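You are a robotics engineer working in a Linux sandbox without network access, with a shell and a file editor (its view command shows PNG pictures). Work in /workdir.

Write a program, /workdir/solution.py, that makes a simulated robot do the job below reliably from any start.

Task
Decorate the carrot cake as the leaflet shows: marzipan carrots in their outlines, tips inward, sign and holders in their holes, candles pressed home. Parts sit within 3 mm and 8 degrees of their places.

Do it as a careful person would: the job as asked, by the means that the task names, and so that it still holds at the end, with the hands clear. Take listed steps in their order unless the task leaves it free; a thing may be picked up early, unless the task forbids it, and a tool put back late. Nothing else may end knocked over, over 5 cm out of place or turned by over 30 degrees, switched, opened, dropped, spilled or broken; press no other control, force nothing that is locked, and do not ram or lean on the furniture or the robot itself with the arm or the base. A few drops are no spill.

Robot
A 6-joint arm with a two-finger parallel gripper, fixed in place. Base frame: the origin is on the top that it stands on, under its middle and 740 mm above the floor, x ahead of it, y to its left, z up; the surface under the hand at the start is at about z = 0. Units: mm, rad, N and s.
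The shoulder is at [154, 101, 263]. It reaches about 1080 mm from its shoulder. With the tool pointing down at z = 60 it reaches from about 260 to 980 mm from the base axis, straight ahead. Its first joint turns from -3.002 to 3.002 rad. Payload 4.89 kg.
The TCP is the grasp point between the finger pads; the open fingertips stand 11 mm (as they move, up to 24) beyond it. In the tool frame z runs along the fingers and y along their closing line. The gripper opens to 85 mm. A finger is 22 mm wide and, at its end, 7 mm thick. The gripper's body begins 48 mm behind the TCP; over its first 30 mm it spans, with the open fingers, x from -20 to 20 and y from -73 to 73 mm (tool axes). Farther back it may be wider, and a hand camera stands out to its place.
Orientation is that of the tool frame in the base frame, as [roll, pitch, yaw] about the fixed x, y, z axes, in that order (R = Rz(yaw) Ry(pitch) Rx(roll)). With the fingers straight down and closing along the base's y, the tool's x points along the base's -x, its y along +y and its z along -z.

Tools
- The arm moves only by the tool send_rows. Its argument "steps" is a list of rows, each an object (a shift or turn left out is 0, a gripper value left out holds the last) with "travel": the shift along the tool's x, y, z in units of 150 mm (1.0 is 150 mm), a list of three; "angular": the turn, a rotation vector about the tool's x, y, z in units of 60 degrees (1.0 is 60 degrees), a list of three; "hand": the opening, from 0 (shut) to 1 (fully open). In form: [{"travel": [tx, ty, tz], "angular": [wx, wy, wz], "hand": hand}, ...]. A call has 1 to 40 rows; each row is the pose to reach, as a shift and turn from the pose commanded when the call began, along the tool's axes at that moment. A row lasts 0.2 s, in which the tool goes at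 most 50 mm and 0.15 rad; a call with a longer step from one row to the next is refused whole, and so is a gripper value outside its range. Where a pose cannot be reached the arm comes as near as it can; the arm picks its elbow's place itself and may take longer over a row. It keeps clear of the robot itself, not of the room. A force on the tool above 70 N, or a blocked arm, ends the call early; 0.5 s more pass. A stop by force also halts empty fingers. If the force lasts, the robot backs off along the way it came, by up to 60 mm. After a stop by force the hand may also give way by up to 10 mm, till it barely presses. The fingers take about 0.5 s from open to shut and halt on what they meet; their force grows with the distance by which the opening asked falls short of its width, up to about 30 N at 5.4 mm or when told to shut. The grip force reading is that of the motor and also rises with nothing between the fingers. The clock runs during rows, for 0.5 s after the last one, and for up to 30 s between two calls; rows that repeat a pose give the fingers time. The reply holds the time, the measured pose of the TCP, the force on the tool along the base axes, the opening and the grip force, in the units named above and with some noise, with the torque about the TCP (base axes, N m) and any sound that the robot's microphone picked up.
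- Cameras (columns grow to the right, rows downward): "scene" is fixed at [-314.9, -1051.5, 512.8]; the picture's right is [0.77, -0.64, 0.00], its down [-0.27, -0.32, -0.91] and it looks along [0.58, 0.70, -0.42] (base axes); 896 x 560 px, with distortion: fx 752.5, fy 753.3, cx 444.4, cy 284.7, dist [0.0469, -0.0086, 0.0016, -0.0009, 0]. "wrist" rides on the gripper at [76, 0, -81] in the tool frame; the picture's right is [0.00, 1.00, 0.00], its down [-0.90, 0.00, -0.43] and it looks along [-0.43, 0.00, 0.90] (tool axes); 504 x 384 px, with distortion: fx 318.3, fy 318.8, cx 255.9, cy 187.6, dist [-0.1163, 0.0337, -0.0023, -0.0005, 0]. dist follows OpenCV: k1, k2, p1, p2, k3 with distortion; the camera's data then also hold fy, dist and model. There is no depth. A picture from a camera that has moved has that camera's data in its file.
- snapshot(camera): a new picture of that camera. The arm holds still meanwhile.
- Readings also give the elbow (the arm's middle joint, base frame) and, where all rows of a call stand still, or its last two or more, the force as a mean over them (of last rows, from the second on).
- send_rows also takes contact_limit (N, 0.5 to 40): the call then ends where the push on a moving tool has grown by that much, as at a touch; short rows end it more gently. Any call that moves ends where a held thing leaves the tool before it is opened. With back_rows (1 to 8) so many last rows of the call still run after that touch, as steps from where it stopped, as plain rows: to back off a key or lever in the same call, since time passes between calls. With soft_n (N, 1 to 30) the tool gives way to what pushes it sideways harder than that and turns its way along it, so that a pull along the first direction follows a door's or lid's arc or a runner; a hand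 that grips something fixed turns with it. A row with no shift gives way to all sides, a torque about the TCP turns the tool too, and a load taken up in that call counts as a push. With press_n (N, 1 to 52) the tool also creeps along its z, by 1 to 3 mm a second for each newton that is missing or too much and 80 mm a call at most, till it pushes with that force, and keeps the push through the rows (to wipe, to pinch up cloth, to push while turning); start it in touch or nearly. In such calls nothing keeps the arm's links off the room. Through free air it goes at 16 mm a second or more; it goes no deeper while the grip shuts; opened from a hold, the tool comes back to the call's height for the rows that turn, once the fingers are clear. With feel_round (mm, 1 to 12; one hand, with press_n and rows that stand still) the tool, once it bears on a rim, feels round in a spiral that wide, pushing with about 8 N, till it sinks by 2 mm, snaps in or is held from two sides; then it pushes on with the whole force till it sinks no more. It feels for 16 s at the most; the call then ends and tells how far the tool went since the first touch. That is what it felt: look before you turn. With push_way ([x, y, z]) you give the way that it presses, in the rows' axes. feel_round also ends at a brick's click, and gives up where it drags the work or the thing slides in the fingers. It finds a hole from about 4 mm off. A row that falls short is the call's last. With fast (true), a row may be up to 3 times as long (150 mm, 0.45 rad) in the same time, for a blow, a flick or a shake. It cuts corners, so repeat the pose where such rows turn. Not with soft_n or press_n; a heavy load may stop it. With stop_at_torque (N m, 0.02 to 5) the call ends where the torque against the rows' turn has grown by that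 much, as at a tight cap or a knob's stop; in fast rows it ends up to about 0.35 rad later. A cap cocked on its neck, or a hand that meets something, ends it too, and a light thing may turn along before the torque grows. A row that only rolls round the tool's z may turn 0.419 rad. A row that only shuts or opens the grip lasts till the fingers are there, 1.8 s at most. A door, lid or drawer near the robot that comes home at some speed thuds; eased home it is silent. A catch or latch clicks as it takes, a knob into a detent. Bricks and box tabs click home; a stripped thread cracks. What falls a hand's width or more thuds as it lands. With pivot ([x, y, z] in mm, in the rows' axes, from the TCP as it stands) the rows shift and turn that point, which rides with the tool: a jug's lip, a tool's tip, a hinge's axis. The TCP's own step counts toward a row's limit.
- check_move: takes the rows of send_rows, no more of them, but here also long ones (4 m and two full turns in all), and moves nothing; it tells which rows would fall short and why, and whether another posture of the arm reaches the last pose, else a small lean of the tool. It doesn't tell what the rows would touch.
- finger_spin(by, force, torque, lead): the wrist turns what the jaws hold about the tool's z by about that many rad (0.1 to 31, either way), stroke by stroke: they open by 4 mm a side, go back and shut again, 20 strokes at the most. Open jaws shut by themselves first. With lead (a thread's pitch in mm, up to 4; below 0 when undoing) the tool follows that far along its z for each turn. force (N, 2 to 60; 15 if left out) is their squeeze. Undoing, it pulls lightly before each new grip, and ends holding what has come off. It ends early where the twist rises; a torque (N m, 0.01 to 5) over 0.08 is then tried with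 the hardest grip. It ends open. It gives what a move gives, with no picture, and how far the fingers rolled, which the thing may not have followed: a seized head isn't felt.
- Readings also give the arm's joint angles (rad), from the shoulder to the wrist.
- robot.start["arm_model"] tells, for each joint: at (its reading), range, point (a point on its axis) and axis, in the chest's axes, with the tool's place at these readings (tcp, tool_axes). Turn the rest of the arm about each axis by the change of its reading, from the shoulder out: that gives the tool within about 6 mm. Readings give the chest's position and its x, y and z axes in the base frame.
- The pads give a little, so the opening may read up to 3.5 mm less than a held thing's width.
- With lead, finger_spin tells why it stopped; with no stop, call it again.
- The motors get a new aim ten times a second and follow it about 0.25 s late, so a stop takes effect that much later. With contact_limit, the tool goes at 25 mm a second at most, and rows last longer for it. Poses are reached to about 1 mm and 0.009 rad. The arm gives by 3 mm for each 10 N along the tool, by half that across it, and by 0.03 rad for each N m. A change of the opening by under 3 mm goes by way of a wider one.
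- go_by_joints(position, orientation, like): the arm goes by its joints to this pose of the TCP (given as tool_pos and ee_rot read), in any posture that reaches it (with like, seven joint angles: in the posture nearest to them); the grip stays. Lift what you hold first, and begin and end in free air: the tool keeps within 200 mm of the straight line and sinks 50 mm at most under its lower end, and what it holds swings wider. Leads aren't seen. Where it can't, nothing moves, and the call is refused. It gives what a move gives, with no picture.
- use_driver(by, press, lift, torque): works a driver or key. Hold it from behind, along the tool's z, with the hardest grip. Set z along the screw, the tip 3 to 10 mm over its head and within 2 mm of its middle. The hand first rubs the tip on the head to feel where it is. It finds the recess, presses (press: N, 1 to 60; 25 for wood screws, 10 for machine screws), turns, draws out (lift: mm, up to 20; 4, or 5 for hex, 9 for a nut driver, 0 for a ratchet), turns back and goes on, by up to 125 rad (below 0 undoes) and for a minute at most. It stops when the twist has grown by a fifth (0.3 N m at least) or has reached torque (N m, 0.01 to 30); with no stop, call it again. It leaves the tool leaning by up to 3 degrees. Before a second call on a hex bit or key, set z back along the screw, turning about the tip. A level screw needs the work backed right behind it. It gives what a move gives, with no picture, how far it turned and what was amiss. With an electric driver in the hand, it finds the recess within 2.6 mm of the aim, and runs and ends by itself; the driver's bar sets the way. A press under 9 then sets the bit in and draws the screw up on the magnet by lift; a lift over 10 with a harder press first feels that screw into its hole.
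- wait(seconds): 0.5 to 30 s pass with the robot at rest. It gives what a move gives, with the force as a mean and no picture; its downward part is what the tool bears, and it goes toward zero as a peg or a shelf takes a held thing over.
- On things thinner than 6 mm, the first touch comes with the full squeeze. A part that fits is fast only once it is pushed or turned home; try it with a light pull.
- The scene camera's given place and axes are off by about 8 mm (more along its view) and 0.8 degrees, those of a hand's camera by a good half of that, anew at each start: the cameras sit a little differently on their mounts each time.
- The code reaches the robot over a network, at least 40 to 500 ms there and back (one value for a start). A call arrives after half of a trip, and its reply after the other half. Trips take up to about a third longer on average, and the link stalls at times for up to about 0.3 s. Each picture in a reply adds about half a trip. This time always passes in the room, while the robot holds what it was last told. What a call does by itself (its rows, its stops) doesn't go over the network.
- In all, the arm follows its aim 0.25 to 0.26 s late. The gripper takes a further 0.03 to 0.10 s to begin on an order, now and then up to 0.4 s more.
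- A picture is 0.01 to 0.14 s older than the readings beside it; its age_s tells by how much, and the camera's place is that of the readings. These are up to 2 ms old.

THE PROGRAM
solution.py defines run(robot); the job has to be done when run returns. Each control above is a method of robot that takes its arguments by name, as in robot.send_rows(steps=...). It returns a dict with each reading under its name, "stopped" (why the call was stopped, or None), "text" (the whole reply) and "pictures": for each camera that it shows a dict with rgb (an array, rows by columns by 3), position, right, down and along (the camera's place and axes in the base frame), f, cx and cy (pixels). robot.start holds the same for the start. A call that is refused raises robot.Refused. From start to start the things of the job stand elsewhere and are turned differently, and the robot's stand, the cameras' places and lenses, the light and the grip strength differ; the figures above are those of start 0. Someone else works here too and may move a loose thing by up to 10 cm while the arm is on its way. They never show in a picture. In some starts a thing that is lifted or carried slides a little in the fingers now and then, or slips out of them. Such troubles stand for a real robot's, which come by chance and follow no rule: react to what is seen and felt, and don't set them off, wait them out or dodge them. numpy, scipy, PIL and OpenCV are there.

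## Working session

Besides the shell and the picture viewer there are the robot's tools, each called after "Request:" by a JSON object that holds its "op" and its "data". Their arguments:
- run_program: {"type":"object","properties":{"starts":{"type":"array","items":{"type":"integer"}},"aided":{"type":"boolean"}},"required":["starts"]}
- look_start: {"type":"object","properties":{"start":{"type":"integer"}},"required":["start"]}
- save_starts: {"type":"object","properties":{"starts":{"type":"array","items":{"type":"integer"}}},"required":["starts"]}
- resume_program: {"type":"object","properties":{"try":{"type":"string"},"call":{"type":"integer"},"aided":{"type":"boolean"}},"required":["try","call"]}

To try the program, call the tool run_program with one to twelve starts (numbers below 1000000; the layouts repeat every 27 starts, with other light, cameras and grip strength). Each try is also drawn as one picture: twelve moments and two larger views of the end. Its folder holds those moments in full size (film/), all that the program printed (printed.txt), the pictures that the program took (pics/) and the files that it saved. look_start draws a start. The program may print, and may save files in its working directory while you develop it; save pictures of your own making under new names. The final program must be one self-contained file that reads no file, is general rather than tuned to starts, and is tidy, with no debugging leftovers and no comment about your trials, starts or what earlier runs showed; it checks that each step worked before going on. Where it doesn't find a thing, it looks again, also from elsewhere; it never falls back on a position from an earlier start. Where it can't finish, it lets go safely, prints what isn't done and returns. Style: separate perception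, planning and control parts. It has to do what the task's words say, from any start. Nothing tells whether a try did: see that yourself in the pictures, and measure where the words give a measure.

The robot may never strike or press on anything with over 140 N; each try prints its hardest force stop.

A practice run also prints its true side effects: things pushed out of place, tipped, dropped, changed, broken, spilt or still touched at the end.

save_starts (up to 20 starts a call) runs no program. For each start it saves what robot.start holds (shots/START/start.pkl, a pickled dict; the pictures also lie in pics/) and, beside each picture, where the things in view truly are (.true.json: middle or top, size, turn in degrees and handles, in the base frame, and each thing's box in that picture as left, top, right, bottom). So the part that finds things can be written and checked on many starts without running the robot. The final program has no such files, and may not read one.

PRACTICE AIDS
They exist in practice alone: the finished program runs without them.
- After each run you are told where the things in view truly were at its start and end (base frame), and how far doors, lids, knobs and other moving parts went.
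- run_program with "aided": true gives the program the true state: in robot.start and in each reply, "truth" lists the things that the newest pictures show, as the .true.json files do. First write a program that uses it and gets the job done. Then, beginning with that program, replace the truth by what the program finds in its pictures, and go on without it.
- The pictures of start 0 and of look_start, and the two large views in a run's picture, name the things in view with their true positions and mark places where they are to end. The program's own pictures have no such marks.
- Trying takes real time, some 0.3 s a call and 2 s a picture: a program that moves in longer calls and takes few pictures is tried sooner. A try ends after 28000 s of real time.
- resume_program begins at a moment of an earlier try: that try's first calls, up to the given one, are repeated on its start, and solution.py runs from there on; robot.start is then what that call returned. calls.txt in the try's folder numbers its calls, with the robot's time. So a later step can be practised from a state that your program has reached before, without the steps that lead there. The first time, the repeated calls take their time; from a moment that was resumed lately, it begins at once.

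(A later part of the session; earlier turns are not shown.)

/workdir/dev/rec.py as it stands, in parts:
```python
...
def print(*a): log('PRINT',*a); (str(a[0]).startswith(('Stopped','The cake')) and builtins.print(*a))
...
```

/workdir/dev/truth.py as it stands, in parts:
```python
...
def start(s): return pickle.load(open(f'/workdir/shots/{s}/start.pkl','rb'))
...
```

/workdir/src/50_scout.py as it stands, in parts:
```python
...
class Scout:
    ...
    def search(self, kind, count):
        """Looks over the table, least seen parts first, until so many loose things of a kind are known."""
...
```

View /workdir/pics/a.png

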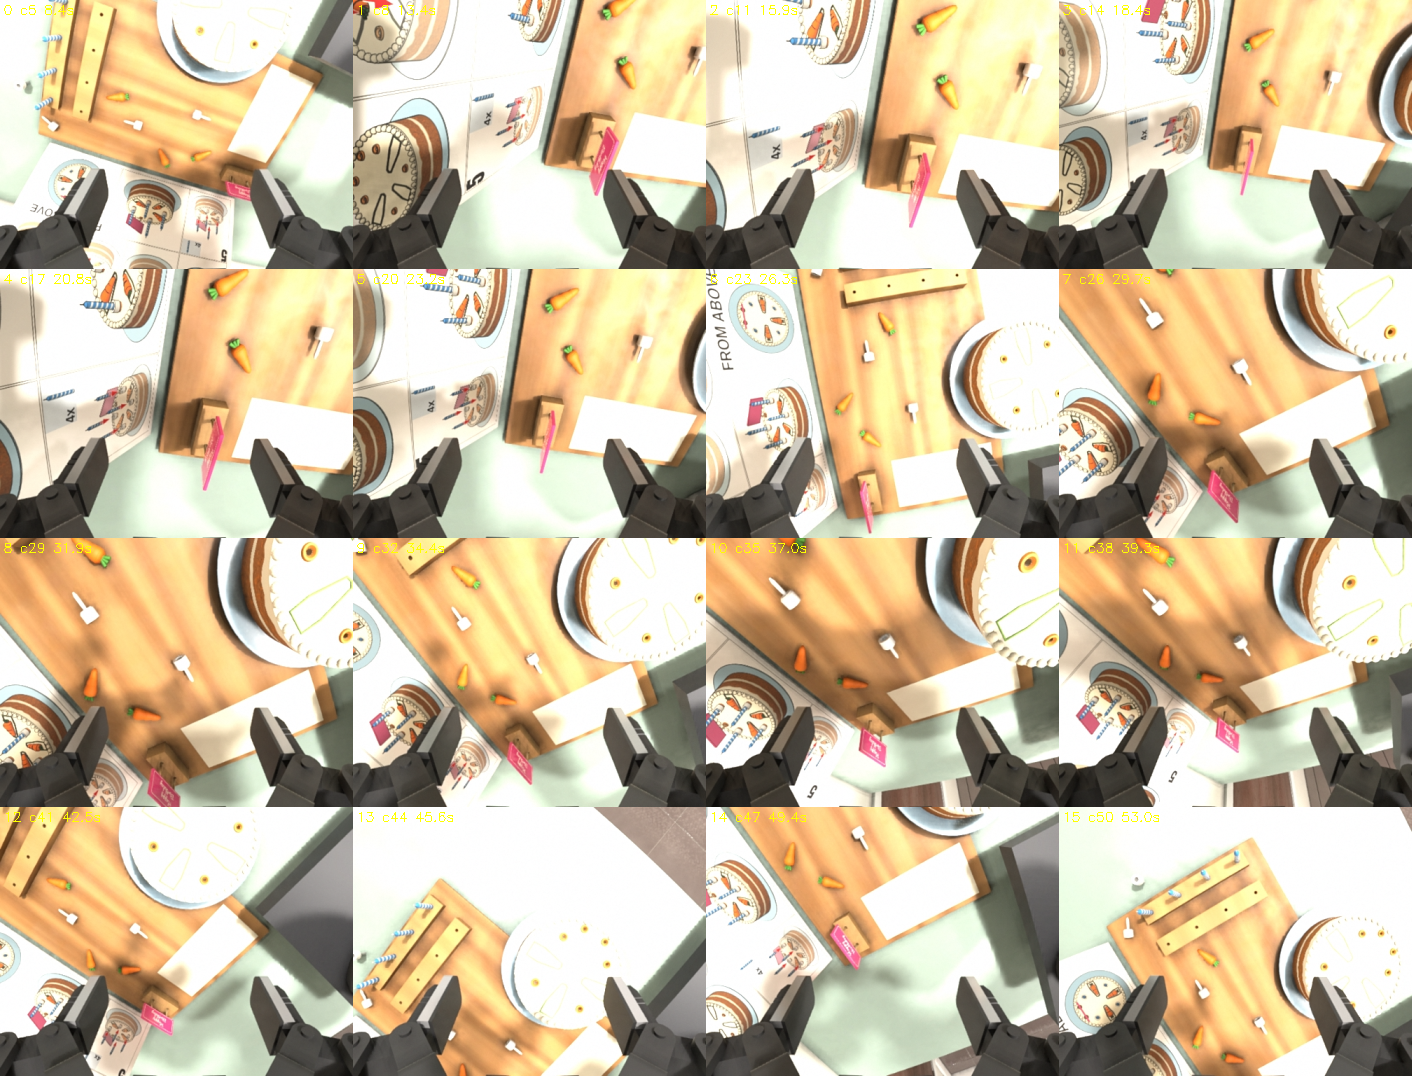

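```bash
cd /workdir && cat > dev/expo.py <<'E'
import glob,cv2,numpy as np,os,re
res={}
for r in sorted(glob.glob('runs/0*_start*')):
    s=int(re.search(r'start(\d+)',r).group(1))
    fs=sorted(glob.glob(r+'/pics/*_wrist.png'))[1:7]
    if len(fs)<6: continue
    ims=[cv2.imread(f) for f in fs]
    res[s]=(np.mean([(i.min(axis=2)>251).mean() for i in ims]),np.mean([(i.max(axis=2)>251).mean() for i in ims]),np.mean([i.mean() for i in ims]),r)
print(len(res))
for s,v in sorted(res.items(),key=lambda kv:-kv[1][2])[:12]: print(s,np.round(v[:3],2),v[3])
for s,v in sorted(res.items(),key=lambda kv:kv[1][2])[:4]: print(s,np.round(v[:3],2),v[3])
res={}
for f in glob.glob('shots/*/pics/000_wrist.png'):
    i=cv2.imread(f); res[f]=((i.min(axis=2)>251).mean(),(i.max(axis=2)>251).mean(),i.mean())
i=cv2.imread('runs/042_start2008/pics/000_wrist.png');res['2008']=((i.min(axis=2)>251).mean(),(i.max(axis=2)>251).mean(),i.mean())
print(len(res), res['2008'])
for s,v in sorted(res.items(),key=lambda kv:-kv[1][1])[:12]: print(s,np.round(v,2))
E
./py dev/expo.py; cat src/34_plan_grasp.py
```

```text
59
2008 [  0.21   0.54 191.9 ] runs/042_start2008
2 [1.4000e-01 2.3000e-01 1.6303e+02] runs/036_start2
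2003 [1.0000e-01 2.4000e-01 1.6196e+02] runs/042_start2003
1000 [1.0000e-01 1.7000e-01 1.5133e+02] runs/038_start1000
35 [  0.     0.16 149.66] runs/036_start35
2001 [0.0000e+00 1.1000e-01 1.4803e+02] runs/042_start2001
1012 [0.0000e+00 4.0000e-02 1.4591e+02] runs/040_start1012
1035 [1.0000e-02 1.6000e-01 1.4554e+02] runs/041_start1035
1014 [2.0000e-02 6.0000e-02 1.4509e+02] runs/040_start1014
2010 [0.0000e+00 1.1000e-01 1.4449e+02] runs/042_start2010
1008 [1.0000e-02 1.2000e-01 1.4261e+02] runs/038_start1008
1023 [0.0000e+00 8.0000e-02 1.4207e+02] runs/041_start1023
1017 [  0.   0. 107.] runs/040_start1017
36 [  0.     0.   107.57] runs/037_start36
37 [  0.     0.   111.77] runs/036_start37
16 [  0.     0.   112.84] runs/036_start16
109 (np.float64(0.22994171626984128), np.float64(0.3393425512566138), np.float64(187.48871355544532))
2008 [  0.23   0.34 187.49]
shots/2/pics/000_wrist.png [8.000e-02 2.700e-01 1.843e+02]
shots/34/pics/000_wrist.png [  0.     0.15 143.69]
shots/24/pics/000_wrist.png [4.0000e-02 1.5000e-01 1.6643e+02]
shots/153/pics/000_wrist.png [0.0000e+00 1.5000e-01 1.5049e+02]
shots/155/pics/000_wrist.png [0.0000e+00 1.5000e-01 1.5044e+02]
shots/163/pics/000_wrist.png [0.0000e+00 1.3000e-01 1.4498e+02]
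shots/107/pics/000_wrist.png [4.000e-02 1.300e-01 1.488e+02]
shots/161/pics/000_wrist.png [0.0000e+00 1.1000e-01 1.4192e+02]
shots/171/pics/000_wrist.png [1.0000e-02 1.0000e-01 1.4547e+02]
shots/144/pics/000_wrist.png [0.0000e+00 9.0000e-02 1.5417e+02]
shots/116/pics/000_wrist.png [0.0000e+00 9.0000e-02 1.5496e+02]


LEAST_ROOM = 1.0
STAND_OFF = 70.0
LET_GO = 8.0
FIRM, WEAK = 0.5, 0.2


def attitudes(headings, tilts, leans):
    """Turns of the tool from straight down: leans about its closing line, tilts of that line, headings."""
    heading, tilt, lean = grid(headings, tilts, leans).T * DEG
    return turn(Z, heading) @ turn(X, tilt) @ turn(Y, lean) @ TOOL_DOWN


def on_tiptoe(turns, opening):
    """The tool, so turned, with the lowest part of its fingertips at the origin."""
    tips = carry(turns, finger_points(opening)[:8])
    lowest = tips[..., 2].min(axis=1, keepdims=True)
    shares = ramp(tips[..., 2] - lowest, 9, 0)[..., None]
    return shift(-np.c_[(shares * tips[..., :2]).sum(axis=1) / shares.sum(axis=1), lowest]) @ turns


@lru_cache(maxsize=None)
def grasps_of(grip, least_hold):
    """Tool poses in a thing's frame for a grip, their costs, and a number that equally turned ones share."""
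    spins, pitches = np.array(list(grip.spins)) * DEG, np.arange(24) * 15 * DEG
    turns = (turn(Z, spins)[:, None] @ turn(Y, pitches)).reshape(-1, 4, 4)
    tip, depths = fingertip(grip.width), np.r_[np.arange(0.2, 5.1, 0.8), 7, 9, 13, 17]
    pads = grid([-8.5, -7, -5.5, -4, -2, 0, 2, 4, 5.5, 7, 8.5], [0], tip - depths + grip.thickness / 2.5)
    poses = (turns[:, None] @ shift(-pads)).reshape(-1, 4, 4)
    x, _, z = np.moveaxis(carry(inverse(poses), np.linspace(-0.5, 0.5, 9)[:, None] * grip.length * Z), -1, 0)
    inside = np.minimum(PAD_HALF_WIDTH - np.abs(x), tip - z) + grip.thickness / 2
    hold = grip.firmness * np.mean(0.8 * ramp(inside, -0.5, 2.5) + 0.2 * ramp(inside, 2.5, 7), axis=1)
    costs = 5 * (1 - hold) + 0.03 * np.abs(x.mean(axis=1))
    costs += np.repeat(list(grip.spins.values()), len(pitches) * len(pads))
    kept = hold > least_hold
    return grip.frame @ poses[kept], costs[kept], np.flatnonzero(kept) // len(pads)


def tilt_cost(z_up):
    """What it costs to lean the tool, by the upward share of its z axis."""
    return 0.8 * np.arccos(np.clip(-z_up, -1, 1)) ** 2


def tightness(room):
    """What it costs to have so little room round the hand."""
    return np.where(room > LEAST_ROOM, 0.6 * np.maximum(2.2 - room, 0) + 0.02 * np.maximum(10 - room, 0), np.inf)


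def backed(tool, distances):
    return tool[..., None, :, :] @ shift(-np.array(distances, float)[:, None] * Z)


def cheapest(costs, groups):
    """The index of the cheapest in each group, cheapest first."""
    order = np.argsort(costs)
    return order[np.sort(np.unique(groups[order], return_index=True)[1])]


def untried(part, tools):
    """Which tool poses differ from all in which a thing has been handled."""
    return ~np.any([np.zeros(len(tools), bool), *(alike(tools, tried, 9, 20 * DEG) for tried in part.tried)], axis=0)


@dataclass
class Put:
    """Where to let a thing go: its pose, the shift up to where it hovers first, and the seat (or -1) below."""

    pose: np.ndarray
    way_in: np.ndarray
    seat: int
    drop: float

    def moved(self, move):
        return replace(self, pose=move @ self.pose)

    def course(self, held):
        """The tool's poses when it hovers, when it lets go and when it has backed off."""
        tool, far = backed(self.pose @ inverse(held), [0, STAND_OFF])
        return shift(self.way_in) @ tool, tool, far


@dataclass
class Goals:
    """Several puts, field by field, and their costs."""

    poses: np.ndarray
    ways_in: np.ndarray
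    seats: np.ndarray
    drops: np.ndarray
    costs: np.ndarray

    def put(self, index):
        return Put(self.poses[index], self.ways_in[index], self.seats[index], self.drops[index])


@dataclass
class Pick:
    """How to take a thing, and a put that can follow."""

    grip: Grip
    grasp: np.ndarray       # the tool's pose in the frame of the thing as it lies
    held: np.ndarray        # the thing's pose in the tool's frame, once the pads have turned it
    opening: float
    put: Put


@dataclass
class Shove:
    """A level stroke of the shut fingers from a pose of the tool, and how far it should move a thing."""

    start: np.ndarray
    stroke: np.ndarray
    way: np.ndarray
    on_top: bool = False    # whether the fingertips bear on the thing's top


class Places:
    """Chooses where a thing is to be let go: on the cake, or on open ground from which it can be taken better."""

    RELEASES = attitudes([0], np.arange(-55, 56, 11), np.arange(-75, 76, 15))
    USUAL_PINCHES = shift(3 * Z) @ on_tiptoe(attitudes(np.arange(0, 360, 45), [0], [-40, -20, 0, 20, 40]), 32)

    def __init__(self, paths):
        self.paths, self.world, self.kinematics = paths, paths.world, paths.kinematics

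    def seats(self, kind):
        """The free places on the cake. Candles fill those by the sign first, which only an upright hand reaches."""
        spins = np.arange(0, 360, 15 if kind.round else 360)
        seats, drops, spins = grid(self.world.free_seats(kind), kind.drops, spins).T
        seats, costs = seats.astype(int), np.array([kind.drops[drop] for drop in drops])
        costs -= 0.01 * np.array(kind.seats)[seats, 0, 3] * (kind is CANDLE)
        poses = self.world.cake @ np.array(kind.seats)[seats] @ shift(drops[:, None] * Z) @ turn(Z, spins * DEG)
        return Goals(poses, (kind.depth + 25) * poses[:, :3, 2], seats, drops, costs)

    def access(self, spots, solids):
        """The share of the usual pinches for which there is room at each of some spots on the ground."""
        tools = backed(shift(spots)[:, None] @ self.USUAL_PINCHES, [0, STAND_OFF])
        return np.mean(self.paths.slack(tools, Hand(32), solids, 3).min(axis=2) > LEAST_ROOM, axis=1)

    def open_ground(self, kind, near, without=None):
        """Spots of bare, level ground that the hand can reach from most sides, the best ones near a point."""
        solids, radius = self.world.solids(without), 1.3 * np.linalg.norm(kind.skin, axis=1).max() + 4
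        flat = grid(np.arange(-240, 111, 43), np.arange(-350, 351, 50))
        flat = flat[~within(flat, PAPER[0] - 35, PAPER[1] + 35)]
        spots = carry(self.world.board, np.c_[flat, BOARD_TOP * within(flat, 40 - BOARD_HALF, BOARD_HALF - 40)])
        spots = spots[clearance(solids, spots[:, None] + lathe(*grid(np.linspace(0, radius, 5), [6])), 6) > 5]
        return spots[np.argsort(np.linalg.norm(spots - near, axis=1) - 1200 * self.access(spots, solids))[:8]]

    def releases(self, kind, width, grasps):
        """For each grasp and attitude: what it costs to let go so, the TCP's height, and the thing's fall."""
        ups = self.RELEASES[:, 2, :3] @ np.swapaxes(grasps[:, :3, :3], 1, 2)
        touching = kind.height(ups) + dot(ups, grasps[:, None, :3, 3])
        lowest = np.minimum(*(Hand(opening).lowest(self.RELEASES, 3) for opening in (width, width + LET_GO)))
        heights = np.maximum(touching + 0.5, 1.3 * LEAST_ROOM - lowest)
        falls = heights - touching
        costs = kind.awkward(ups) + falls / 5 + np.maximum(falls - 12, 0) + 0.3 * tilt_cost(self.RELEASES[:, 2, 2])
        return costs, heights, falls

    def benches(self, kind, width, grasp, spots):
        """Poses over some spots from which a thing, held by a grasp, falls so that it lies well."""
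        costs, heights, falls = (values[0] for values in self.releases(kind, width, grasp[None]))
        headings = np.arange(0, 360, 30) + self.paths.random.integers(30)
        spot, heading, way = grid(range(len(spots)), headings, np.argsort(costs)[:12]).astype(int).T
        tools = shift(spots[spot] + heights[way, None] * Z) @ turn(Z, heading * DEG) @ self.RELEASES[way]
        return Goals(tools @ inverse(grasp), np.tile(40 * Z, (len(way), 1)), np.full(len(way), -1), falls[way],
                     3 * costs[way] + 0.1 * spot)

    def _room(self, tools, ways_in, width, solids):
        """The least room that the hand has as it comes down to some poses, lets go and backs off."""
        entry = shift(ways_in[:, None] * np.array([[0], [0.5], [1]])) @ tools[:, None]
        leaving = backed(tools, [0, 20, 45, STAND_OFF])
        return np.minimum(self.paths.slack(entry, Hand(width), solids, 10).min(axis=1),
                          self.paths.slack(leaving, Hand(width + LET_GO), solids, 10).min(axis=1))

    def pairs(self, width, grasps, costs, groups, goals, starts, solids):
        """Pairs of a grasp's number and a put for which the hand has room, about the best first."""
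        start_joints = self.kinematics.joints(starts)[0]
        tips = np.concatenate([finger_points(round(width + extra))[:8] for extra in (0, LET_GO)])
        x_up, y_up, z_up = (goals.poses[:, 2, :3] @ grasps[:, :3, axis].T for axis in range(3))
        bounds = costs + goals.costs[:, None] + tilt_cost(z_up) + 1.5 * np.maximum(-x_up, 0)
        pairs = np.flatnonzero((z_up < -0.1) & (np.abs(y_up) < 0.85))
        pairs, tried = pairs[np.argsort(bounds.flat[pairs])], np.zeros(0, int)
        for first in range(0, min(len(pairs), 400000), 8000):
            goal, grasp = np.unravel_index(pairs[first:first + 8000], bounds.shape)
            tools, sorts = goals.poses[goal] @ grasps[grasp], groups[grasp] * len(goals.poses) + goal
            q, reached = self.kinematics.joints(tools)
            room = clearance(solids, carry(tools, tips), 10)
            totals = bounds[goal, grasp] + tightness(room) + 0.15 * self.paths.effort(start_joints[grasp], q)
            usable = np.flatnonzero(reached & (room > LEAST_ROOM) & ~np.isin(sorts, tried))
            usable = usable[cheapest(totals[usable], sorts[usable])]
            for batch in filter(len, np.array_split(usable, len(usable) // 150 + 1)):
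                tried = np.r_[tried, sorts[batch]]
                room = self._room(tools[batch], goals.ways_in[goal[batch]], width, solids)
                for index in batch[np.argsort(totals[batch] + tightness(room))][:np.sum(room > LEAST_ROOM)]:
                    yield grasp[index], goals.put(goal[index])
                if len(tried) > 5000:
                    return

    def puts(self, held, width, goals, tool, solids):
        """Ways to bring a thing, which has a pose in the tool's frame, to one of the goals."""
        none = np.zeros(1, int)
        return (put for _, put in self.pairs(width, inverse(held)[None], none, none, goals, tool[None], solids))


class Grasps:
    """Chooses how to pinch a thing so that it can be both taken and put down, or else how to shove it."""

    SKEWS = (0, 10, -10, 20, -20, 30, -30, 40, -40)
    SHOVERS = on_tiptoe(attitudes(np.arange(0, 360, 22.5), [-20, 0, 20], np.arange(-60, 61, 15)), 0)
    ROLLERS = on_tiptoe(attitudes([0, 180], [0, -20, 20], [0]), 0)

    def __init__(self, places):
        self.places, self.paths, self.world, self.kinematics = places, places.paths, places.world, places.kinematics

    def access(self, part):
        spot = np.r_[part.position[:2], self.world.ground(part.position)]
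        return self.places.access(spot[None], self.world.solids(part))[0]

    def lies_well(self, part):
        """Whether a thing lies as it would if it had been laid on open ground."""
        return (part.kind is SIGN or part.kind.awkward(part.pose[2, :3]) < 0.5) and self.access(part) > 0.7

    def way_out(self, part):
        """The shift that frees a thing: along its axis out of a hole, else straight up."""
        sunk = clearance(self.world.solids(part), carry(part.pose, part.kind.skin), 1) < -7
        return (part.kind.depth + 12) * part.pose[:3, 2] if sunk else 6 * Z

    def _taking(self, part, turned, width, grasps, solids):
        """What it costs to come in, pinch and leave by each grasp, and the opening to come with."""
        tools = turned @ grasps
        across = (carry(part.pose, part.kind.points) @ tools[:, :3, 1].T) - dot(tools[:, :3, 3], tools[:, :3, 1])
        needed = np.maximum(2 * np.round(np.abs(across).max(axis=0)), width)
        choices = np.minimum(needed + np.array([[16], [9], [5]]), FULL_OPENING)
        rooms = np.zeros(choices.shape)
        for opening in np.unique(choices):
            near = backed(tools[np.nonzero(choices == opening)[1]], [0, 12])
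            rooms[choices == opening] = clearance(solids, carry(near, finger_points(round(opening))), 10).min(axis=1)
        widest = np.ptp(part.kind.points @ grasps[:, :3, 1].T, axis=0)
        shuts = (widest < width + 3) | (clearance(part.kind.solids, carry(grasps, finger_points(round(width))), 1) > 0)
        costs = np.where(shuts, tightness(rooms) + [[0], [0.4], [1.2]], np.inf)
        openings, costs = choices[costs.argmin(axis=0), np.arange(len(tools))], costs.min(axis=0)
        lifted = shift(self.way_out(part)) @ tools
        course = np.concatenate([backed(tools, [0, 35, STAND_OFF]), backed(lifted, [0, 25, 50])], axis=1)
        for opening in np.unique(openings[np.isfinite(costs)]):
            some = (openings == opening) & np.isfinite(costs)
            costs[some] += 0.3 * tightness(self.paths.slack(course[some], Hand(opening), solids, 10).min(axis=1))
        loads = carry(course[:, 3:] @ inverse(grasps)[:, None], part.kind.points[::5])
        return np.where(clearance(solids, loads, 1).min(axis=1) > -0.5, costs, np.inf), openings

    def _lots(self, part, turned, grip, least_hold, solids, extra_cost):
        """Grasps by which a thing can be taken if the pads turn it so, with costs, groups and openings, in lots."""
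        grasps, costs, groups = grasps_of(grip, least_hold)
        tools = turned @ grasps
        keep = (tools[:, 2, 2] < -0.15) & (np.abs(tools[:, 2, 1]) < 0.65)
        keep[keep] = self.kinematics.joints(tools[keep])[1] & untried(part, tools[keep])
        keep[keep] = clearance(solids, carry(tools[keep], finger_points(round(grip.width))[:8]), 2) > LEAST_ROOM
        grasps, groups = grasps[keep], groups[keep]
        costs = costs[keep] + tilt_cost(tools[keep, 2, 2]) + 2 * np.abs(tools[keep, 2, 1])
        if len(grasps):
            best = cheapest(costs, groups)
            extras = dict(zip(groups[best], extra_cost(grasps[best])))
            costs = costs + [extras[group] for group in groups]
        order = np.argsort(costs)[:np.isfinite(costs).sum()]
        for first in range(0, len(order), 600):
            lot = order[first:first + 600]
            extra, openings = self._taking(part, turned, grip.width, grasps[lot], solids)
            fine = np.isfinite(extra)
            if fine.any():
                yield grasps[lot][fine], (costs[lot] + extra)[fine], groups[lot][fine], openings[fine]

    def for_seats(self, part, least_hold):
        """Ways to take a thing after which it can be put into a free place on the cake."""
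        def from_above(grasps):
            return np.where((goals.poses[:, 2, :3] @ grasps[:, :3, 2].T).min(axis=0) < -0.1, 0, np.inf)

        solids, goals = self.world.solids(part), self.places.seats(part.kind)
        for grip in part.kind.grips:
            offers = {}
            for grasps, costs, groups, openings in self._lots(part, part.pose, grip, least_hold, solids, from_above):
                starts = part.pose @ grasps
                for index, put in self.places.pairs(grip.width, grasps, costs, groups, goals, starts, solids):
                    offers[groups[index]] = offers.get(groups[index], 0) + 1
                    if offers[groups[index]] < 4:
                        yield Pick(grip, grasps[index], inverse(grasps[index]), openings[index], put)

    def _for_bench(self, part, turned, grip, least_hold, solids):
        """The best few grasps of a grip by which a thing can be taken and laid down well, with costs and openings."""
        def letting_go(grasps):
            return 1.5 * self.places.releases(part.kind, grip.width, grasps)[0].min(axis=1)

        for grasps, costs, groups, openings in self._lots(part, turned, grip, least_hold, solids, letting_go):
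            return [(costs[index], grip, grasps[index], openings[index]) for index in cheapest(costs, groups)[:6]]
        return []

    def for_benches(self, part, least_hold):
        """Ways to take a thing to open ground; where no other will do, the pads turn it as they shut."""
        solids, spots, axis = self.world.solids(part), None, part.kind.grips[0].frame[:3, 2]
        pivot = shift(carry(part.pose, part.kind.grips[0].frame[:3, 3]))
        sunk = min(clearance(solids, carry(part.pose, part.kind.points), 0), 0)
        for skew in self.SKEWS:
            turned = pivot @ turn(Z, skew * DEG) @ inverse(pivot) @ part.pose
            if clearance(solids, carry(turned, part.kind.points), 0) < sunk - 1:
                continue
            options = [option for grip in part.kind.grips if not skew or grip.width < 40
                       for option in self._for_bench(part, turned, grip, least_hold, solids)]
            for _, grip, grasp, opening in sorted(options, key=lambda option: option[0]):
                spots = self.places.open_ground(part.kind, part.position, part) if spots is None else spots
                goals = self.places.benches(part.kind, grip.width, grasp, spots)
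                if part.tried:      # as it points now, it has given trouble before
                    turns = angle_between(goals.poses[:, :3, :3] @ axis, part.pose[:3, :3] @ axis)
                    goals.costs += 4 * (turns < 60 * DEG)
                for put in islice(self.places.puts(inverse(grasp), grip.width, goals, turned @ grasp, solids), 1):
                    yield Pick(grip, inverse(part.pose) @ turned @ grasp, inverse(grasp), opening, put)

    def _rubbers(self, part, starts, stroke, solids):
        """Those poses over a thing from which the shut fingers have room for a stroke on its top, upright first."""
        sweep = shift(np.linspace(-7 * Z, stroke - 7 * Z, 4)) @ starts[:, None]
        course = np.concatenate([sweep, backed(starts, [35, STAND_OFF]), backed(sweep[:, -1], [35, STAND_OFF])], axis=1)
        free = (self.paths.slack(course, Hand(0), solids, 3).min(axis=1) > LEAST_ROOM) & untried(part, starts)
        return sorted(starts[free], key=lambda tool: tool[2, 2])

    def rolls(self, part):
        """Ways to roll a carrot toward its flat side under the shut fingertips, the short way round first."""
        solids, shell = self.world.solids(part), carry(part.pose, CARROT.shell)
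        roll, side = np.arctan2(*part.pose[2, 1:3]), unit(np.cross(Z, part.pose[:3, 0]))
        over = np.r_[carry(part.pose, CARROT_GIRTH)[:2], shell[:, 2].max() + 3]
        for whole in (roll, roll - np.copysign(2 * np.pi, roll))[:1 + (abs(roll) > 100 * DEG)]:
            angle = np.copysign(min(abs(whole) + 10 * DEG, 135 * DEG), whole)
            way = CARROT_RADIUS * angle * carry(turn(Z, CARROT_TAPER / 2 * angle), side)
            if clearance(solids, shell + 2 * Z + way * np.linspace(0.2, 1.2, 6)[:, None, None], 0).min() < 0:
                continue
            starts = shift(over - way / 2) @ turn(Z, np.arctan2(way[1], way[0])) @ self.ROLLERS
            for start in self._rubbers(part, starts, 2 * way, solids):
                yield Shove(start, 2 * way, way, on_top=True)

    def _ways_to_room(self, part, lengths):
        """Free, level shifts of a thing after which the hand has more room round it, with their worth, best first."""
        solids, shell = self.world.solids(part), carry(part.pose, part.kind.shell)
        ways = np.concatenate([circle(length, count=16) for length in lengths]) @ self.world.board[:3, :3].T
        tracks = shell + 2 * Z + (ways[:, None] * np.linspace(0.1, 1, 10)[:, None])[:, :, None]
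        ways = ways[clearance(solids, tracks, 0).min(axis=1) > -0.5]
        ends = part.position + ways
        ends[:, 2] = self.world.ground(ends)
        worth = self.places.access(ends, solids) - self.access(part) - np.linalg.norm(ways, axis=1) / 1000
        return [(ways[index], worth[index]) for index in np.argsort(-worth)[:np.sum(worth > 0)]]

    def shoves(self, part):
        """Ways to shove a thing that cannot be pinched to where the hand has more room, best first."""
        solids, shell = self.world.solids(part), carry(part.pose, part.kind.shell)
        for lengths in ((25, 45, 70), (110, 150)):
            strokes = [stroke for way, worth in self._ways_to_room(part, lengths)[:20]
                       for stroke in self._strokes(part, shell, way, -4 * worth, solids)]
            yield from (shove for _, shove in sorted(strokes, key=lambda stroke: stroke[0]))

    def drags(self, part):
        """Ways to drag a thing under the shut fingertips, for when they cannot get behind it."""
        solids, shell = self.world.solids(part), carry(part.pose, part.kind.shell)
        starts = shift(shell[shell[:, 2] > shell[:, 2].max() - 1].mean(axis=0) + 3.5 * Z) @ self.SHOVERS
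        for way, _ in self._ways_to_room(part, (25, 50)):
            yield from (Shove(start, way, way, on_top=True) for start in self._rubbers(part, starts, way, solids)[:2])

    def _strokes(self, part, shell, way, base_cost, solids):
        """The best few strokes, with their costs, that meet a thing squarely and move it by a way."""
        ahead, middle = unit(way), carry(part.pose, part.kind.grips[0].frame[:3, 3])
        floor = self.world.ground(shell[shell[:, 2].argmin()])
        tools = np.concatenate([shift([*middle[:2], floor + lift]) @ self.SHOVERS for lift in (1.2, BOARD_TOP + 1.2)])
        ends = shift(np.array([-20 * ahead, way - 10 * ahead]))[:, None] @ tools
        keep = self.kinematics.joints(ends)[1].all(axis=0)
        keep &= clearance(solids, carry(ends, finger_points(0)[:8]), 2).min(axis=0) > LEAST_ROOM
        tools, steps = tools[keep], np.arange(-60, 1, 3.0)
        # The gap between fingers and thing shrinks as fast as the fingers go if they meet it squarely.
        tip = fingertip(0)
        fingers = Solid.box(np.eye(4), [-PAD_HALF_WIDTH, -7, tip - 60], [PAD_HALF_WIDTH, 7, tip])
        gaps = fingers.distance(carry(inverse(shift(steps[:, None] * ahead) @ tools[:, None]), shell[::2])).min(axis=2)
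        rows, touch = np.arange(len(tools)), np.argmax(gaps < 2, axis=1)
        square = (gaps[rows, touch - 1] - gaps[rows, touch]) / 3
        starts = shift((steps[touch] - 9)[:, None] * ahead) @ tools
        strokes = way + (9 + gaps[rows, touch])[:, None] * ahead
        costs = base_cost + 4 * (1 - square) + tilt_cost(tools[:, 2, 2])
        chosen = np.flatnonzero((touch > 0) & (square > 0.7) & untried(part, starts))
        chosen = chosen[np.argsort(costs[chosen])][:150]
        if not len(chosen):
            return []
        sweep = shift(strokes[chosen, None] * np.linspace(0, 1, 12)[:, None]) @ starts[chosen, None]
        course = np.concatenate([sweep, backed(sweep[:, -1], [35, STAND_OFF])], axis=1)
        coming = backed(starts[chosen], [0, 15, 35, STAND_OFF])
        room = np.minimum(self.paths.slack(course, Hand(0), solids, 3).min(axis=1),
                          self.paths.slack(coming, Hand(0), self.world.solids(), 3).min(axis=1))
        return [(costs[index], Shove(starts[index], strokes[index], way)) for index in chosen[room > LEAST_ROOM][:2]]
```

```bash
cd /workdir && cat src/60_hands.py
```

```text
class Hands:
    """Takes things, and puts them on the cake or down on open ground."""

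    # Where to feel for a hole; a thing that slides between the pads does so along the first axis.
    PROBES = [(0, 0), (2.2, 0), (-2.2, 0), (0, 1.8), (0, -1.8), *product((4.5, -4.5, 7, -7, 9.5, -9.5), [0])]

    def __init__(self, scout, grasps):
        self.scout, self.grasps, self.places = scout, grasps, grasps.places
        self.pilot, self.arm, self.world = scout.pilot, scout.arm, scout.world

    def pinch(self, part, pick, views):
        """Takes hold of a thing; tells False, without having touched it, if the arm cannot go all the way."""
        arm, pad = self.arm, fingertip(pick.grip.width) * Z
        tool, halfway, far = backed(part.pose @ pick.grasp, [0, STAND_OFF / 2, STAND_OFF])
        leaving = backed(shift(self.grasps.way_out(part)) @ tool, [0, 25, 50])
        over, *onward = pick.put.course(pick.held)
        laden = Hand(pick.grip.width, carry(pick.held, part.kind.skin))
        self.pilot.narrow(pick.opening)
        there = self.pilot.travel(far, [halfway, tool, *leaving])
        if not there or self.pilot.way_to(over, onward, laden, part) is None:
            return False
        arm.open(pick.opening)
        self.scout.confirm(part, views)
        tool, far = backed(part.pose @ pick.grasp, [0, STAND_OFF])
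        part.tried += (tool,)
        if not (self._come_in(tool, pad) and self._shut_on(pick.grip)):
            arm.open(pick.opening)
            arm.glide(far)
            raise Trouble(f"the fingers did not get hold of the {part.kind.name}")
        miss = carry(inverse(arm.pose) @ tool, pad) - pad
        self.world.parts.remove(part)
        self.world.held = replace(part, pose=shift(miss * [1, 0, 1]) @ pick.held)
        return True

    def shove(self, part, shove):
        """Shoves a thing with the shut fingers; tells False, without having moved, if the arm cannot go that way."""
        far = backed(shove.start, [STAND_OFF])[0]
        onward = [shove.start, *backed(shift(shove.stroke) @ shove.start, [0, STAND_OFF])]
        self.pilot.narrow(0)
        if not self.pilot.travel(far, then=onward):
            return False
        part.tried += (shove.start,)
        if self._come_in(shove.start, fingertip(0) * Z):
            (self._rub if shove.on_top else self._push)(shove)
            self.scout.expect(part, shift(shove.way) @ part.pose)
        self._back_off()
        return True

    def _push(self, shove):
        for _ in range(4):
            left = shove.stroke - (self.arm.pose - shove.start)[:3, 3]
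            if np.linalg.norm(left) < 5 or not self.arm.feel(left, 6.0, 2.5):
                break

    def _rub(self, shove):
        if self.arm.feel(-7 * Z, 1.5, 0.7):
            self.arm.rub(shove.stroke, 3.0)

    def _come_in(self, tool, point):
        """Comes along the tool's axis to a pose, and tells whether nothing was in the way."""
        near, far = backed(tool, [12, STAND_OFF])
        self.arm.glide(far)
        return self._reach(near, point, 5.0) and self._reach(tool, point, 2.0)

    def _reach(self, goal, point, stride):
        """Feels the way to a pose, and tells whether nothing was in the way."""
        if self.arm.feel(carry(goal, point) - carry(self.arm.pose, point), 4.0, stride):
            return gap(carry(goal, point), carry(self.arm.pose, point)) < 1.5
        self.arm.settle(goal, point)
        return True

    def _shut_on(self, grip):
        """Shuts the fingers, and tells whether they hold a thing of the right width without riding up on it."""
        before = self.arm.pose
        self.arm.squeeze(grip.width)
        return self.arm.holding and -4 < self.arm.opening - grip.width < 3 and (self.arm.pose - before)[2, 3] < 2

    def lift(self, part):
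        lifted = shift(self.grasps.way_out(part)) @ self.arm.pose
        self.arm.glide(lifted, 4.0)
        self.arm.glide(backed(lifted, [50])[0])

    def _puts(self, goals):
        puts = self.places.puts(self.world.held.pose, self.arm.opening, goals, self.arm.pose, self.world.solids())
        return islice(puts, 30)

    def _hover(self, puts):
        """Brings the held thing over the first of some puts that the arm can get to, and gives that."""
        for put in puts:
            over, *onward = put.course(self.world.held.pose)
            if self.pilot.travel(over, onward):
                self.arm.glide(over)
                return put
        raise Trouble(f"the hand cannot bring the {self.world.held.kind.name} there")

    def _let_go(self):
        """Opens the fingers, and gives the thing that they held."""
        self.arm.open(min(self.arm.opening + 1 + LET_GO, FULL_OPENING))
        part, self.world.held = self.world.held, None
        return part

    def _back_off(self):
        self.arm.glide(backed(self.arm.pose, [25])[0], 5.0)
        self.arm.glide(backed(self.arm.pose, [STAND_OFF - 25])[0])

    def _push_in(self, way):
        """Pushes the held thing along a way into its hole, giving way to the hole's sides."""
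        self.arm.heard = ""
        self.arm.feel(way, 8.0, soft_n=1.5)
        if self.world.held.kind is CANDLE and self.arm.holding and "snap" not in self.arm.heard:
            self.arm.feel(4 * unit(way), 14.0, soft_n=1.5)

    def _touch_down(self, tool, point, up, beyond):
        """Lowers the held thing till it touches; and again, from just above, if the arm has strayed to one side."""
        arm, aim = self.arm, carry(tool, point) - beyond * up
        for more in (True, True, True, False):
            arm.feel(aim - carry(arm.pose, point), 3.0)
            miss = carry(arm.pose, point) - aim
            if not more or miss @ up > 6 or np.linalg.norm(np.cross(miss, up)) < 1.0:
                return
            arm.glide(shift(3 * up) @ tool, 3.0)

    def _lower(self, put, probe):
        """Lowers the held thing into its seat, and tells whether it got there; if not, it lifts it again."""
        arm, held, up = self.arm, self.world.held, put.pose[:3, 2]
        foot = carry(held.pose, held.kind.skin[:, 2].min() * Z)
        beside = unit(np.cross(up, arm.pose[:3, 1]))
        tool = shift(probe[0] * beside + probe[1] * np.cross(up, beside)) @ put.pose @ inverse(held.pose)
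        rise, over = max(held.kind.depth - put.drop, 0) + 6, arm.pose
        beyond, arm.heard = 0.3 if put.drop else 2.5, ""
        free = self._reach(shift(rise * up) @ tool, foot, 4.0)
        if free and held.kind.depth:
            self._push_in(-(rise + beyond) * up)
        elif free:
            self._touch_down(tool, foot, up, beyond)
        if not arm.holding:
            raise Trouble(f"the {held.kind.name} has left the fingers")
        short = (carry(arm.pose, foot) - carry(tool, foot)) @ up
        enough = 0.5 * (held.kind.depth - put.drop) - 1.4 if held.kind.depth else 7
        if "snap" in arm.heard if held.kind is CANDLE else short < enough:
            return True
        arm.glide(shift(max(rise - short, 3) * up) @ arm.pose, 4.0)
        arm.glide(over)
        return False

    def _leave_in(self, seat):
        self.world.put_in(self._let_go(), seat)
        self._back_off()

    def seat(self, put):
        """Puts the held thing into a free place on the cake, as planned unless something has moved."""
        held, puts, probes, tracked, slides = self.world.held, [put], list(self.PROBES), False, 0
        while probes and slides < 4:
            put = self._hover(chain(puts, self._puts(self.places.seats(held.kind))))
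            view, puts = self.scout.view(), [put]
            by_feel = held.kind is SIGN and len(probes) > len(self.PROBES) - 3      # little of it shows in the hand
            seen = held.pose if by_feel else held_as_seen(view, held.kind, held.pose)
            if seen is not held.pose:
                print(f"The {held.kind.name} has slid in the fingers.")
                held.pose, puts, probes, slides = seen, [], list(self.PROBES), slides + 1
            elif not tracked and not self.scout.cake_stayed(view):
                cake, tracked = self.world.cake, True
                self.scout.track_cake()
                puts = [put.moved(self.world.cake @ inverse(cake))] * bool(alike(cake, self.world.cake, 2, 2 * DEG))
            elif self._lower(put, probes.pop(0)):
                return self._leave_in(put.seat)
        raise Trouble(f"the {held.kind.name} does not go into its place")

    def press(self, seat):
        """Pushes the held thing, which stands in its hole already, home."""
        held, up = self.world.held, self.world.cake[:3, 2]
        proud = (carry(self.arm.pose, held.position) - carry(self.world.cake, held.kind.seats[seat][:3, 3])) @ up
        self._push_in(-(proud + 2.5) * up)
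        self._leave_in(seat)

    def _bench_puts(self):
        held = self.world.held
        spots = self.places.open_ground(held.kind, self.arm.pose[:3, 3] * [1, 1, 0])
        yield from self._puts(self.places.benches(held.kind, self.arm.opening, inverse(held.pose), spots))

    def set_down(self, *planned):
        """Puts the held thing down on open ground."""
        put = self._hover(chain(planned, self._bench_puts()))
        self.arm.feel((put.course(self.world.held.pose)[1] - self.arm.pose)[:3, 3], 2.5, 1.5)
        self._release()

    def _release(self):
        part = self._let_go()
        self._expect_below(part)
        self._back_off()

    def _expect_below(self, part):
        """Takes note that a thing has left the hand."""
        pose = self.arm.pose @ part.pose
        pose[2, 3] = self.world.ground(pose[:3, 3]) + 8
        self.scout.expect(part, pose)

    def recover(self):
        """Leaves the hand empty and clear of things after a mishap; gives the thing that it has dropped, if any."""
        for step in (self.pilot.get_clear, self.set_down, self.pilot.get_clear, self.set_down, self._drop_gently):
            with suppress(Trouble):
                if self.world.held and self.arm.holding:
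                    step()
        dropped, self.world.held = self.world.held, None
        if dropped:
            self._expect_below(dropped)
        with suppress(Trouble):
            self.pilot.get_clear()
        return dropped

    def _drop_gently(self):
        self.arm.feel(-self.pilot.hand.lowest(self.arm.pose) * Z, 3.0, 3.0)
        self._release()


# ======================================================================================
# The job
# ======================================================================================


class Job:
    """Fills the places on the cake, sort by sort."""

    MOST_STEPS_IN_VAIN = 30

    def __init__(self, robot):
        self.world = World()
        paths = Paths(Kinematics(robot.start), self.world)
        self.grasps = Grasps(Places(paths))
        self.scout = Scout(Pilot(Arm(robot), paths))
        self.hands = Hands(self.scout, self.grasps)
        self.overview = View(robot.start["pictures"]["scene"])
        self.checked, self.dropped = True, None

    def _pinch(self, part, views, picks):
        """The first of some picks by which the hand has taken a thing, or None."""
        return next((pick for pick in islice(picks, 30) if self.hands.pinch(part, pick, views)), None)

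    def _to_cake(self, part, views, least_hold):
        seat = self.world.seat_under(part)
        pick = self._pinch(part, views, self.grasps.for_seats(part, least_hold))
        if pick:
            self.checked = False
            if seat is None:
                self.hands.lift(part)
                self.hands.seat(pick.put)
            else:
                self.hands.press(seat)
        return bool(pick)

    def _to_open_ground(self, part, views, least_hold):
        pick = self._pinch(part, views, self.grasps.for_benches(part, least_hold))
        if pick:
            self.world.held.failures -= 1
            self.hands.lift(part)
            self.hands.set_down(pick.put)
        return bool(pick)

    def _roll(self, part):
        """Rolls a carrot that lies on its side or back, unless it is on the cake."""
        rolled = part.kind is CARROT and is_rolled(part.pose) and not self.world.on_cake(part)
        return rolled and self._shove(part, self.grasps.rolls(part))

    def _shove(self, part, shoves):
        return any(self.hands.shove(part, shove) for shove in shoves)

    def _advance(self, part, views):
        """Seats a thing, or moves it so that it can be seated later."""
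        part.failures += 1
        self.checked &= not self.world.on_cake(part)
        if not (self._roll(part)
                or self._to_cake(part, views, FIRM)
                or self.grasps.lies_well(part) and self._to_cake(part, views, WEAK)
                or self._to_open_ground(part, views, FIRM)
                or self._shove(part, self.grasps.shoves(part))
                or self._to_cake(part, views, WEAK)
                or self._to_open_ground(part, views, WEAK)
                or self._shove(part, self.grasps.drags(part))):
            part.tried = ()
            self.world.forget_unsure(part.position)
            raise Trouble(f"the hand cannot get at a {part.kind.name}")

    def _step(self):
        """Sees first to a thing that was dropped, then to checking the cake, then to the leaflet's next thing."""
        dropped, self.dropped = self.dropped, None
        if dropped:
            part, views = self.scout.find(dropped.kind, latest=True)
            if self.world.on_cake(part):
                self._advance(part, views)
        elif not self.checked:
            self.scout.inspect()
            self.checked = True
        else:
            self._advance(*self.scout.find(self.world.lacking()[0]))

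    def work(self):
        self.scout.get_bearings(self.overview)
        for kind in (CARROT, HOLDER):
            self.scout.search(kind, len(kind.seats))
        fewest, steps_in_vain = len(self.world.lacking()), 0
        while self.world.lacking() or not self.checked:
            try:
                self._step()
            except Trouble as trouble:
                print(f"Trying again: {trouble}.")
                self.checked &= self.world.held is None
                self.dropped = self.hands.recover()
                with suppress(Trouble):
                    self.scout.track_board()
            steps_in_vain += 1
            if self.checked and len(self.world.lacking()) < fewest:
                fewest, steps_in_vain = len(self.world.lacking()), 0
            if steps_in_vain > self.MOST_STEPS_IN_VAIN:
                raise Trouble("it has taken too many tries")


def run(robot):
    job = Job(robot)
    try:
        job.work()
        print("The cake is decorated.")
    except (Trouble, Missing) as trouble:
        job.hands.recover()
        left = ", ".join(kind.name for kind in job.world.lacking())
        print(f"Stopped: {trouble}. Not on the cake: {left or 'nothing, but the last check is missing'}.")
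```

```bash
cd /workdir && cat src/15_things.py | sed -n 1,200p | grep -v "^$" | tail -90; cat src/17_world.py | grep -v "^$"
```

```text
# ======================================================================================
# Shapes: the board and the cake
# ======================================================================================
# The board's frame lies on the table under its middle, x toward the leaflet and y toward the paper.
BOARD_HALF = np.array([150.0, 235.0])
BOARD_TOP = 10.0
PAPER = np.array([[-131.0, 135.0], [49.0, 225.0]])
RACK_HOLES_X = (-105, -50, 5, 60)
CANDLE_RACK_Y = -210
SIGN_STAND = np.array([97.0, 180.0])
WORK_AREA = np.array([[-360.0, -490.0], [320.0, 450.0]])
BARE_TABLE = np.array([[-350.0, -450.0], [175.0, 430.0]])
LEAFLET_FACE = shift([163, 0, 0]) @ turn(Y, 27 * DEG)
LEAFLET = Solid.box(LEAFLET_FACE, [0, -214, 0], [200, 214, 300])
PRINTED_PLATE = LEAFLET_FACE @ shift([0, -125, 67]) @ turn(Y, 90 * DEG)
CLUTTER_HEIGHT = 105.0
def furniture(board, room):
    """The board and its racks; and, in the frame that the board had at first, the wall and its shelf."""
    return [Solid.box(board, [*-BOARD_HALF, -20], [*BOARD_HALF, BOARD_TOP]),
            Solid.box(board, [-121, -165, 0], [76, -135, 31]),
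            Solid.box(board, [-121, -225, 0], [76, -195, 22]),
            Solid.box(board, [82, 145, 0], [112, 215, 26]),
            Solid.box(room, [355, -1500, 0], [600, 1500, 1500]),
            Solid.box(room, [135, -1500, 620], [600, 1500, 1500])]
# The cake's frame lies on its axis, level with the middle of its rings, x toward the sign's holes.
RING_LEVEL = 68.8
RING_RADIUS = 6.5
ICING_LEVEL = -0.8
OUTLINE_LEVEL = -0.3
HOLDER_HOLES = np.array([[38.18, 38.18, 0], [38.18, -38.18, 0], [-38.18, -38.18, 0], [-38.18, 38.18, 0]])
SIGN_HOLES = np.array([[64.0, 18, 0], [64.0, -18, 0]])
RINGS = np.concatenate([HOLDER_HOLES, SIGN_HOLES])
OUTLINE_HEADINGS = (90 * DEG, 180 * DEG, 270 * DEG)
OUTLINE = np.array([[18, 0], [20, 5], [52, 11.2], [70, 10.5], [70, -10.5], [52, -11.2], [20, -5]])
CAKE_SOLIDS = [Solid.cylinder(np.eye(4), 105, -RING_LEVEL, -54),
               Solid.cylinder(np.eye(4), 82, -RING_LEVEL, ICING_LEVEL),
               Solid.cylinder(np.eye(4), 4.5, ICING_LEVEL, 4.5, ring=77.5),
               *(Solid.cylinder(shift(ring), RING_RADIUS, ICING_LEVEL, 1) for ring in RINGS)]
TABLE = Solid.box(np.eye(4), [-2000, -2000, -100], [2000, 2000, 0])
@dataclass(eq=False)
class Part:
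    """A thing to put on the cake. Its seat is the place on the cake in which it was seen to sit."""
    kind: Kind
    pose: np.ndarray
    seat: int = None
    sure: bool = True
    failures: int = 0
    tried: tuple = ()       # the tool's poses in which it has been pinched or shoved
    @property
    def position(self):
        return self.pose[:3, 3]
@dataclass
class World:
    """What is known of the things on the table; the pose of the held one is in the tool's frame."""
    board: np.ndarray = None
    cake: np.ndarray = None
    parts: list = field(default_factory=list)
    held: Part = None
    first_board: np.ndarray = None
    leaflet_offset: float = 0.0
    @property
    def room(self):
        """The frame of what stays where it is when the board moves."""
        return self.board if self.first_board is None else self.first_board
    @property
    def leaflet(self):
        return LEAFLET.moved(self.room @ shift(self.leaflet_offset * Y))
    def loose(self, kind):
        return [part for part in self.parts if part.kind is kind and part.seat is None]
    def seated(self, kind=None):
        return [part for part in self.parts if kind in (None, part.kind) and part.seat is not None]
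    def lacking(self):
        """The kinds of the things that the cake still lacks, one by one in the leaflet's order."""
        return [kind for kind in LEAFLET_ORDER for _ in self.free_seats(kind)]
    def move_cake(self, pose):
        """Takes note that the cake has moved, and with it things that may have been taken for loose ones since."""
        for part in self.seated():
            part.pose = pose @ inverse(self.cake) @ part.pose
            twins = [other for other in self.near(part.kind, part.position, 10) if not other.sure]
            self.parts = [other for other in self.parts if other not in twins]
        self.cake = pose
    def move_board(self, pose):
        """Takes note that the board has moved, and with it all that is on it."""
        move = pose @ inverse(self.board)
        riders = [part for part in self.parts if part.seat is None
                  and within(carry(inverse(self.board), part.position)[:2], -BOARD_HALF, BOARD_HALF)]
        for part in riders:
            part.pose = move @ part.pose
        self.move_cake(move @ self.cake)
        self.first_board, self.board = self.room, pose
    def free_seats(self, kind):
        return sorted(set(range(len(kind.seats))) - {part.seat for part in self.seated(kind)})
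    def sockets(self, kind):
        """The poses in which a loose thing may stand in a hole."""
        seats = [self.cake @ kind.seats[seat] for seat in self.free_seats(kind) if kind.depth]
        return seats + [self.board @ home for home in kind.homes]
    def on_cake(self, part):
        return gap(part.position, self.cake[:3, 3]) < 85
    def put_in(self, part, seat):
        """Takes note that a thing is in a seat; if that was the last one, any more of its kind were mistaken."""
        self.parts.append(replace(part, pose=self.cake @ part.kind.seats[seat], seat=seat, sure=True))
        self.parts = [other for other in self.parts if other.seat is not None or self.free_seats(other.kind)]
    def forget_unsure(self, near):
        self.parts = [part for part in self.parts if part.sure or gap(part.position, near) > 60]
    def fits_seat(self, kind, pose, seat, proud=2.5, grace=0.0):
        """Whether a thing in a pose is in a place on the cake, standing out by `proud` mm at most."""
        off = inverse(self.cake @ kind.seats[seat]) @ pose
        turned = angle_between(off[:3, 2], Z) if kind.round else np.linalg.norm(rotation_vector(off))
        aside = np.hypot(*off[:2, 3]) - grace
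        return aside < kind.leeway[0] and -4 < off[2, 3] < proud and turned < kind.leeway[1] * DEG
    def seat_under(self, part):
        """The free hole in which a loose thing stands, if it does."""
        return next((seat for seat in self.free_seats(part.kind)
                     if part.kind.depth and self.fits_seat(part.kind, part.pose, seat, part.kind.depth - 3)), None)
    def fixtures(self):
        board = [] if self.board is None else [*furniture(self.board, self.room), self.leaflet]
        cake = [] if self.cake is None else [solid.moved(self.cake) for solid in CAKE_SOLIDS]
        return [TABLE, *board, *cake]
    def solids(self, *without):
        parts = [part for part in self.parts if part not in without]
        return self.fixtures() + [solid.moved(part.pose) for part in parts for solid in part.kind.solids]
    def near(self, kind, point, reach):
        """The known parts of a kind within reach of a point, nearest first."""
        parts = [part for part in self.parts if part.kind is kind and gap(part.position, point) < reach]
        return sorted(parts, key=lambda part: gap(part.position, point))
    def in_sight(self, eyes, points, without=(), skip=2.0, margin=-0.3):
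        """Whether the lines from points toward eyes are free, but for their first `skip` mm."""
        steps = skip + np.linspace(0, 11.5, 18)[:, None] ** 2
        lines = points[..., None, :] + unit(eyes - points)[..., None, :] * steps
        unsure = [part for part in self.parts if not part.sure]
        return clearance(self.solids(*without, *unsure)[1:] + ROBOT_STAND, lines, margin + 1) > margin
    def ground(self, points):
        """The height of the table, board, racks or cake under or over points."""
        levels = np.arange(0, 90.0)
        columns = points[..., None, :] * [1, 1, 0] + levels[:, None] * Z
        inside = [solid.distance(columns) < 0.5 for solid in self.fixtures()]
        return np.max(levels * np.any(inside, axis=0), axis=-1)
```

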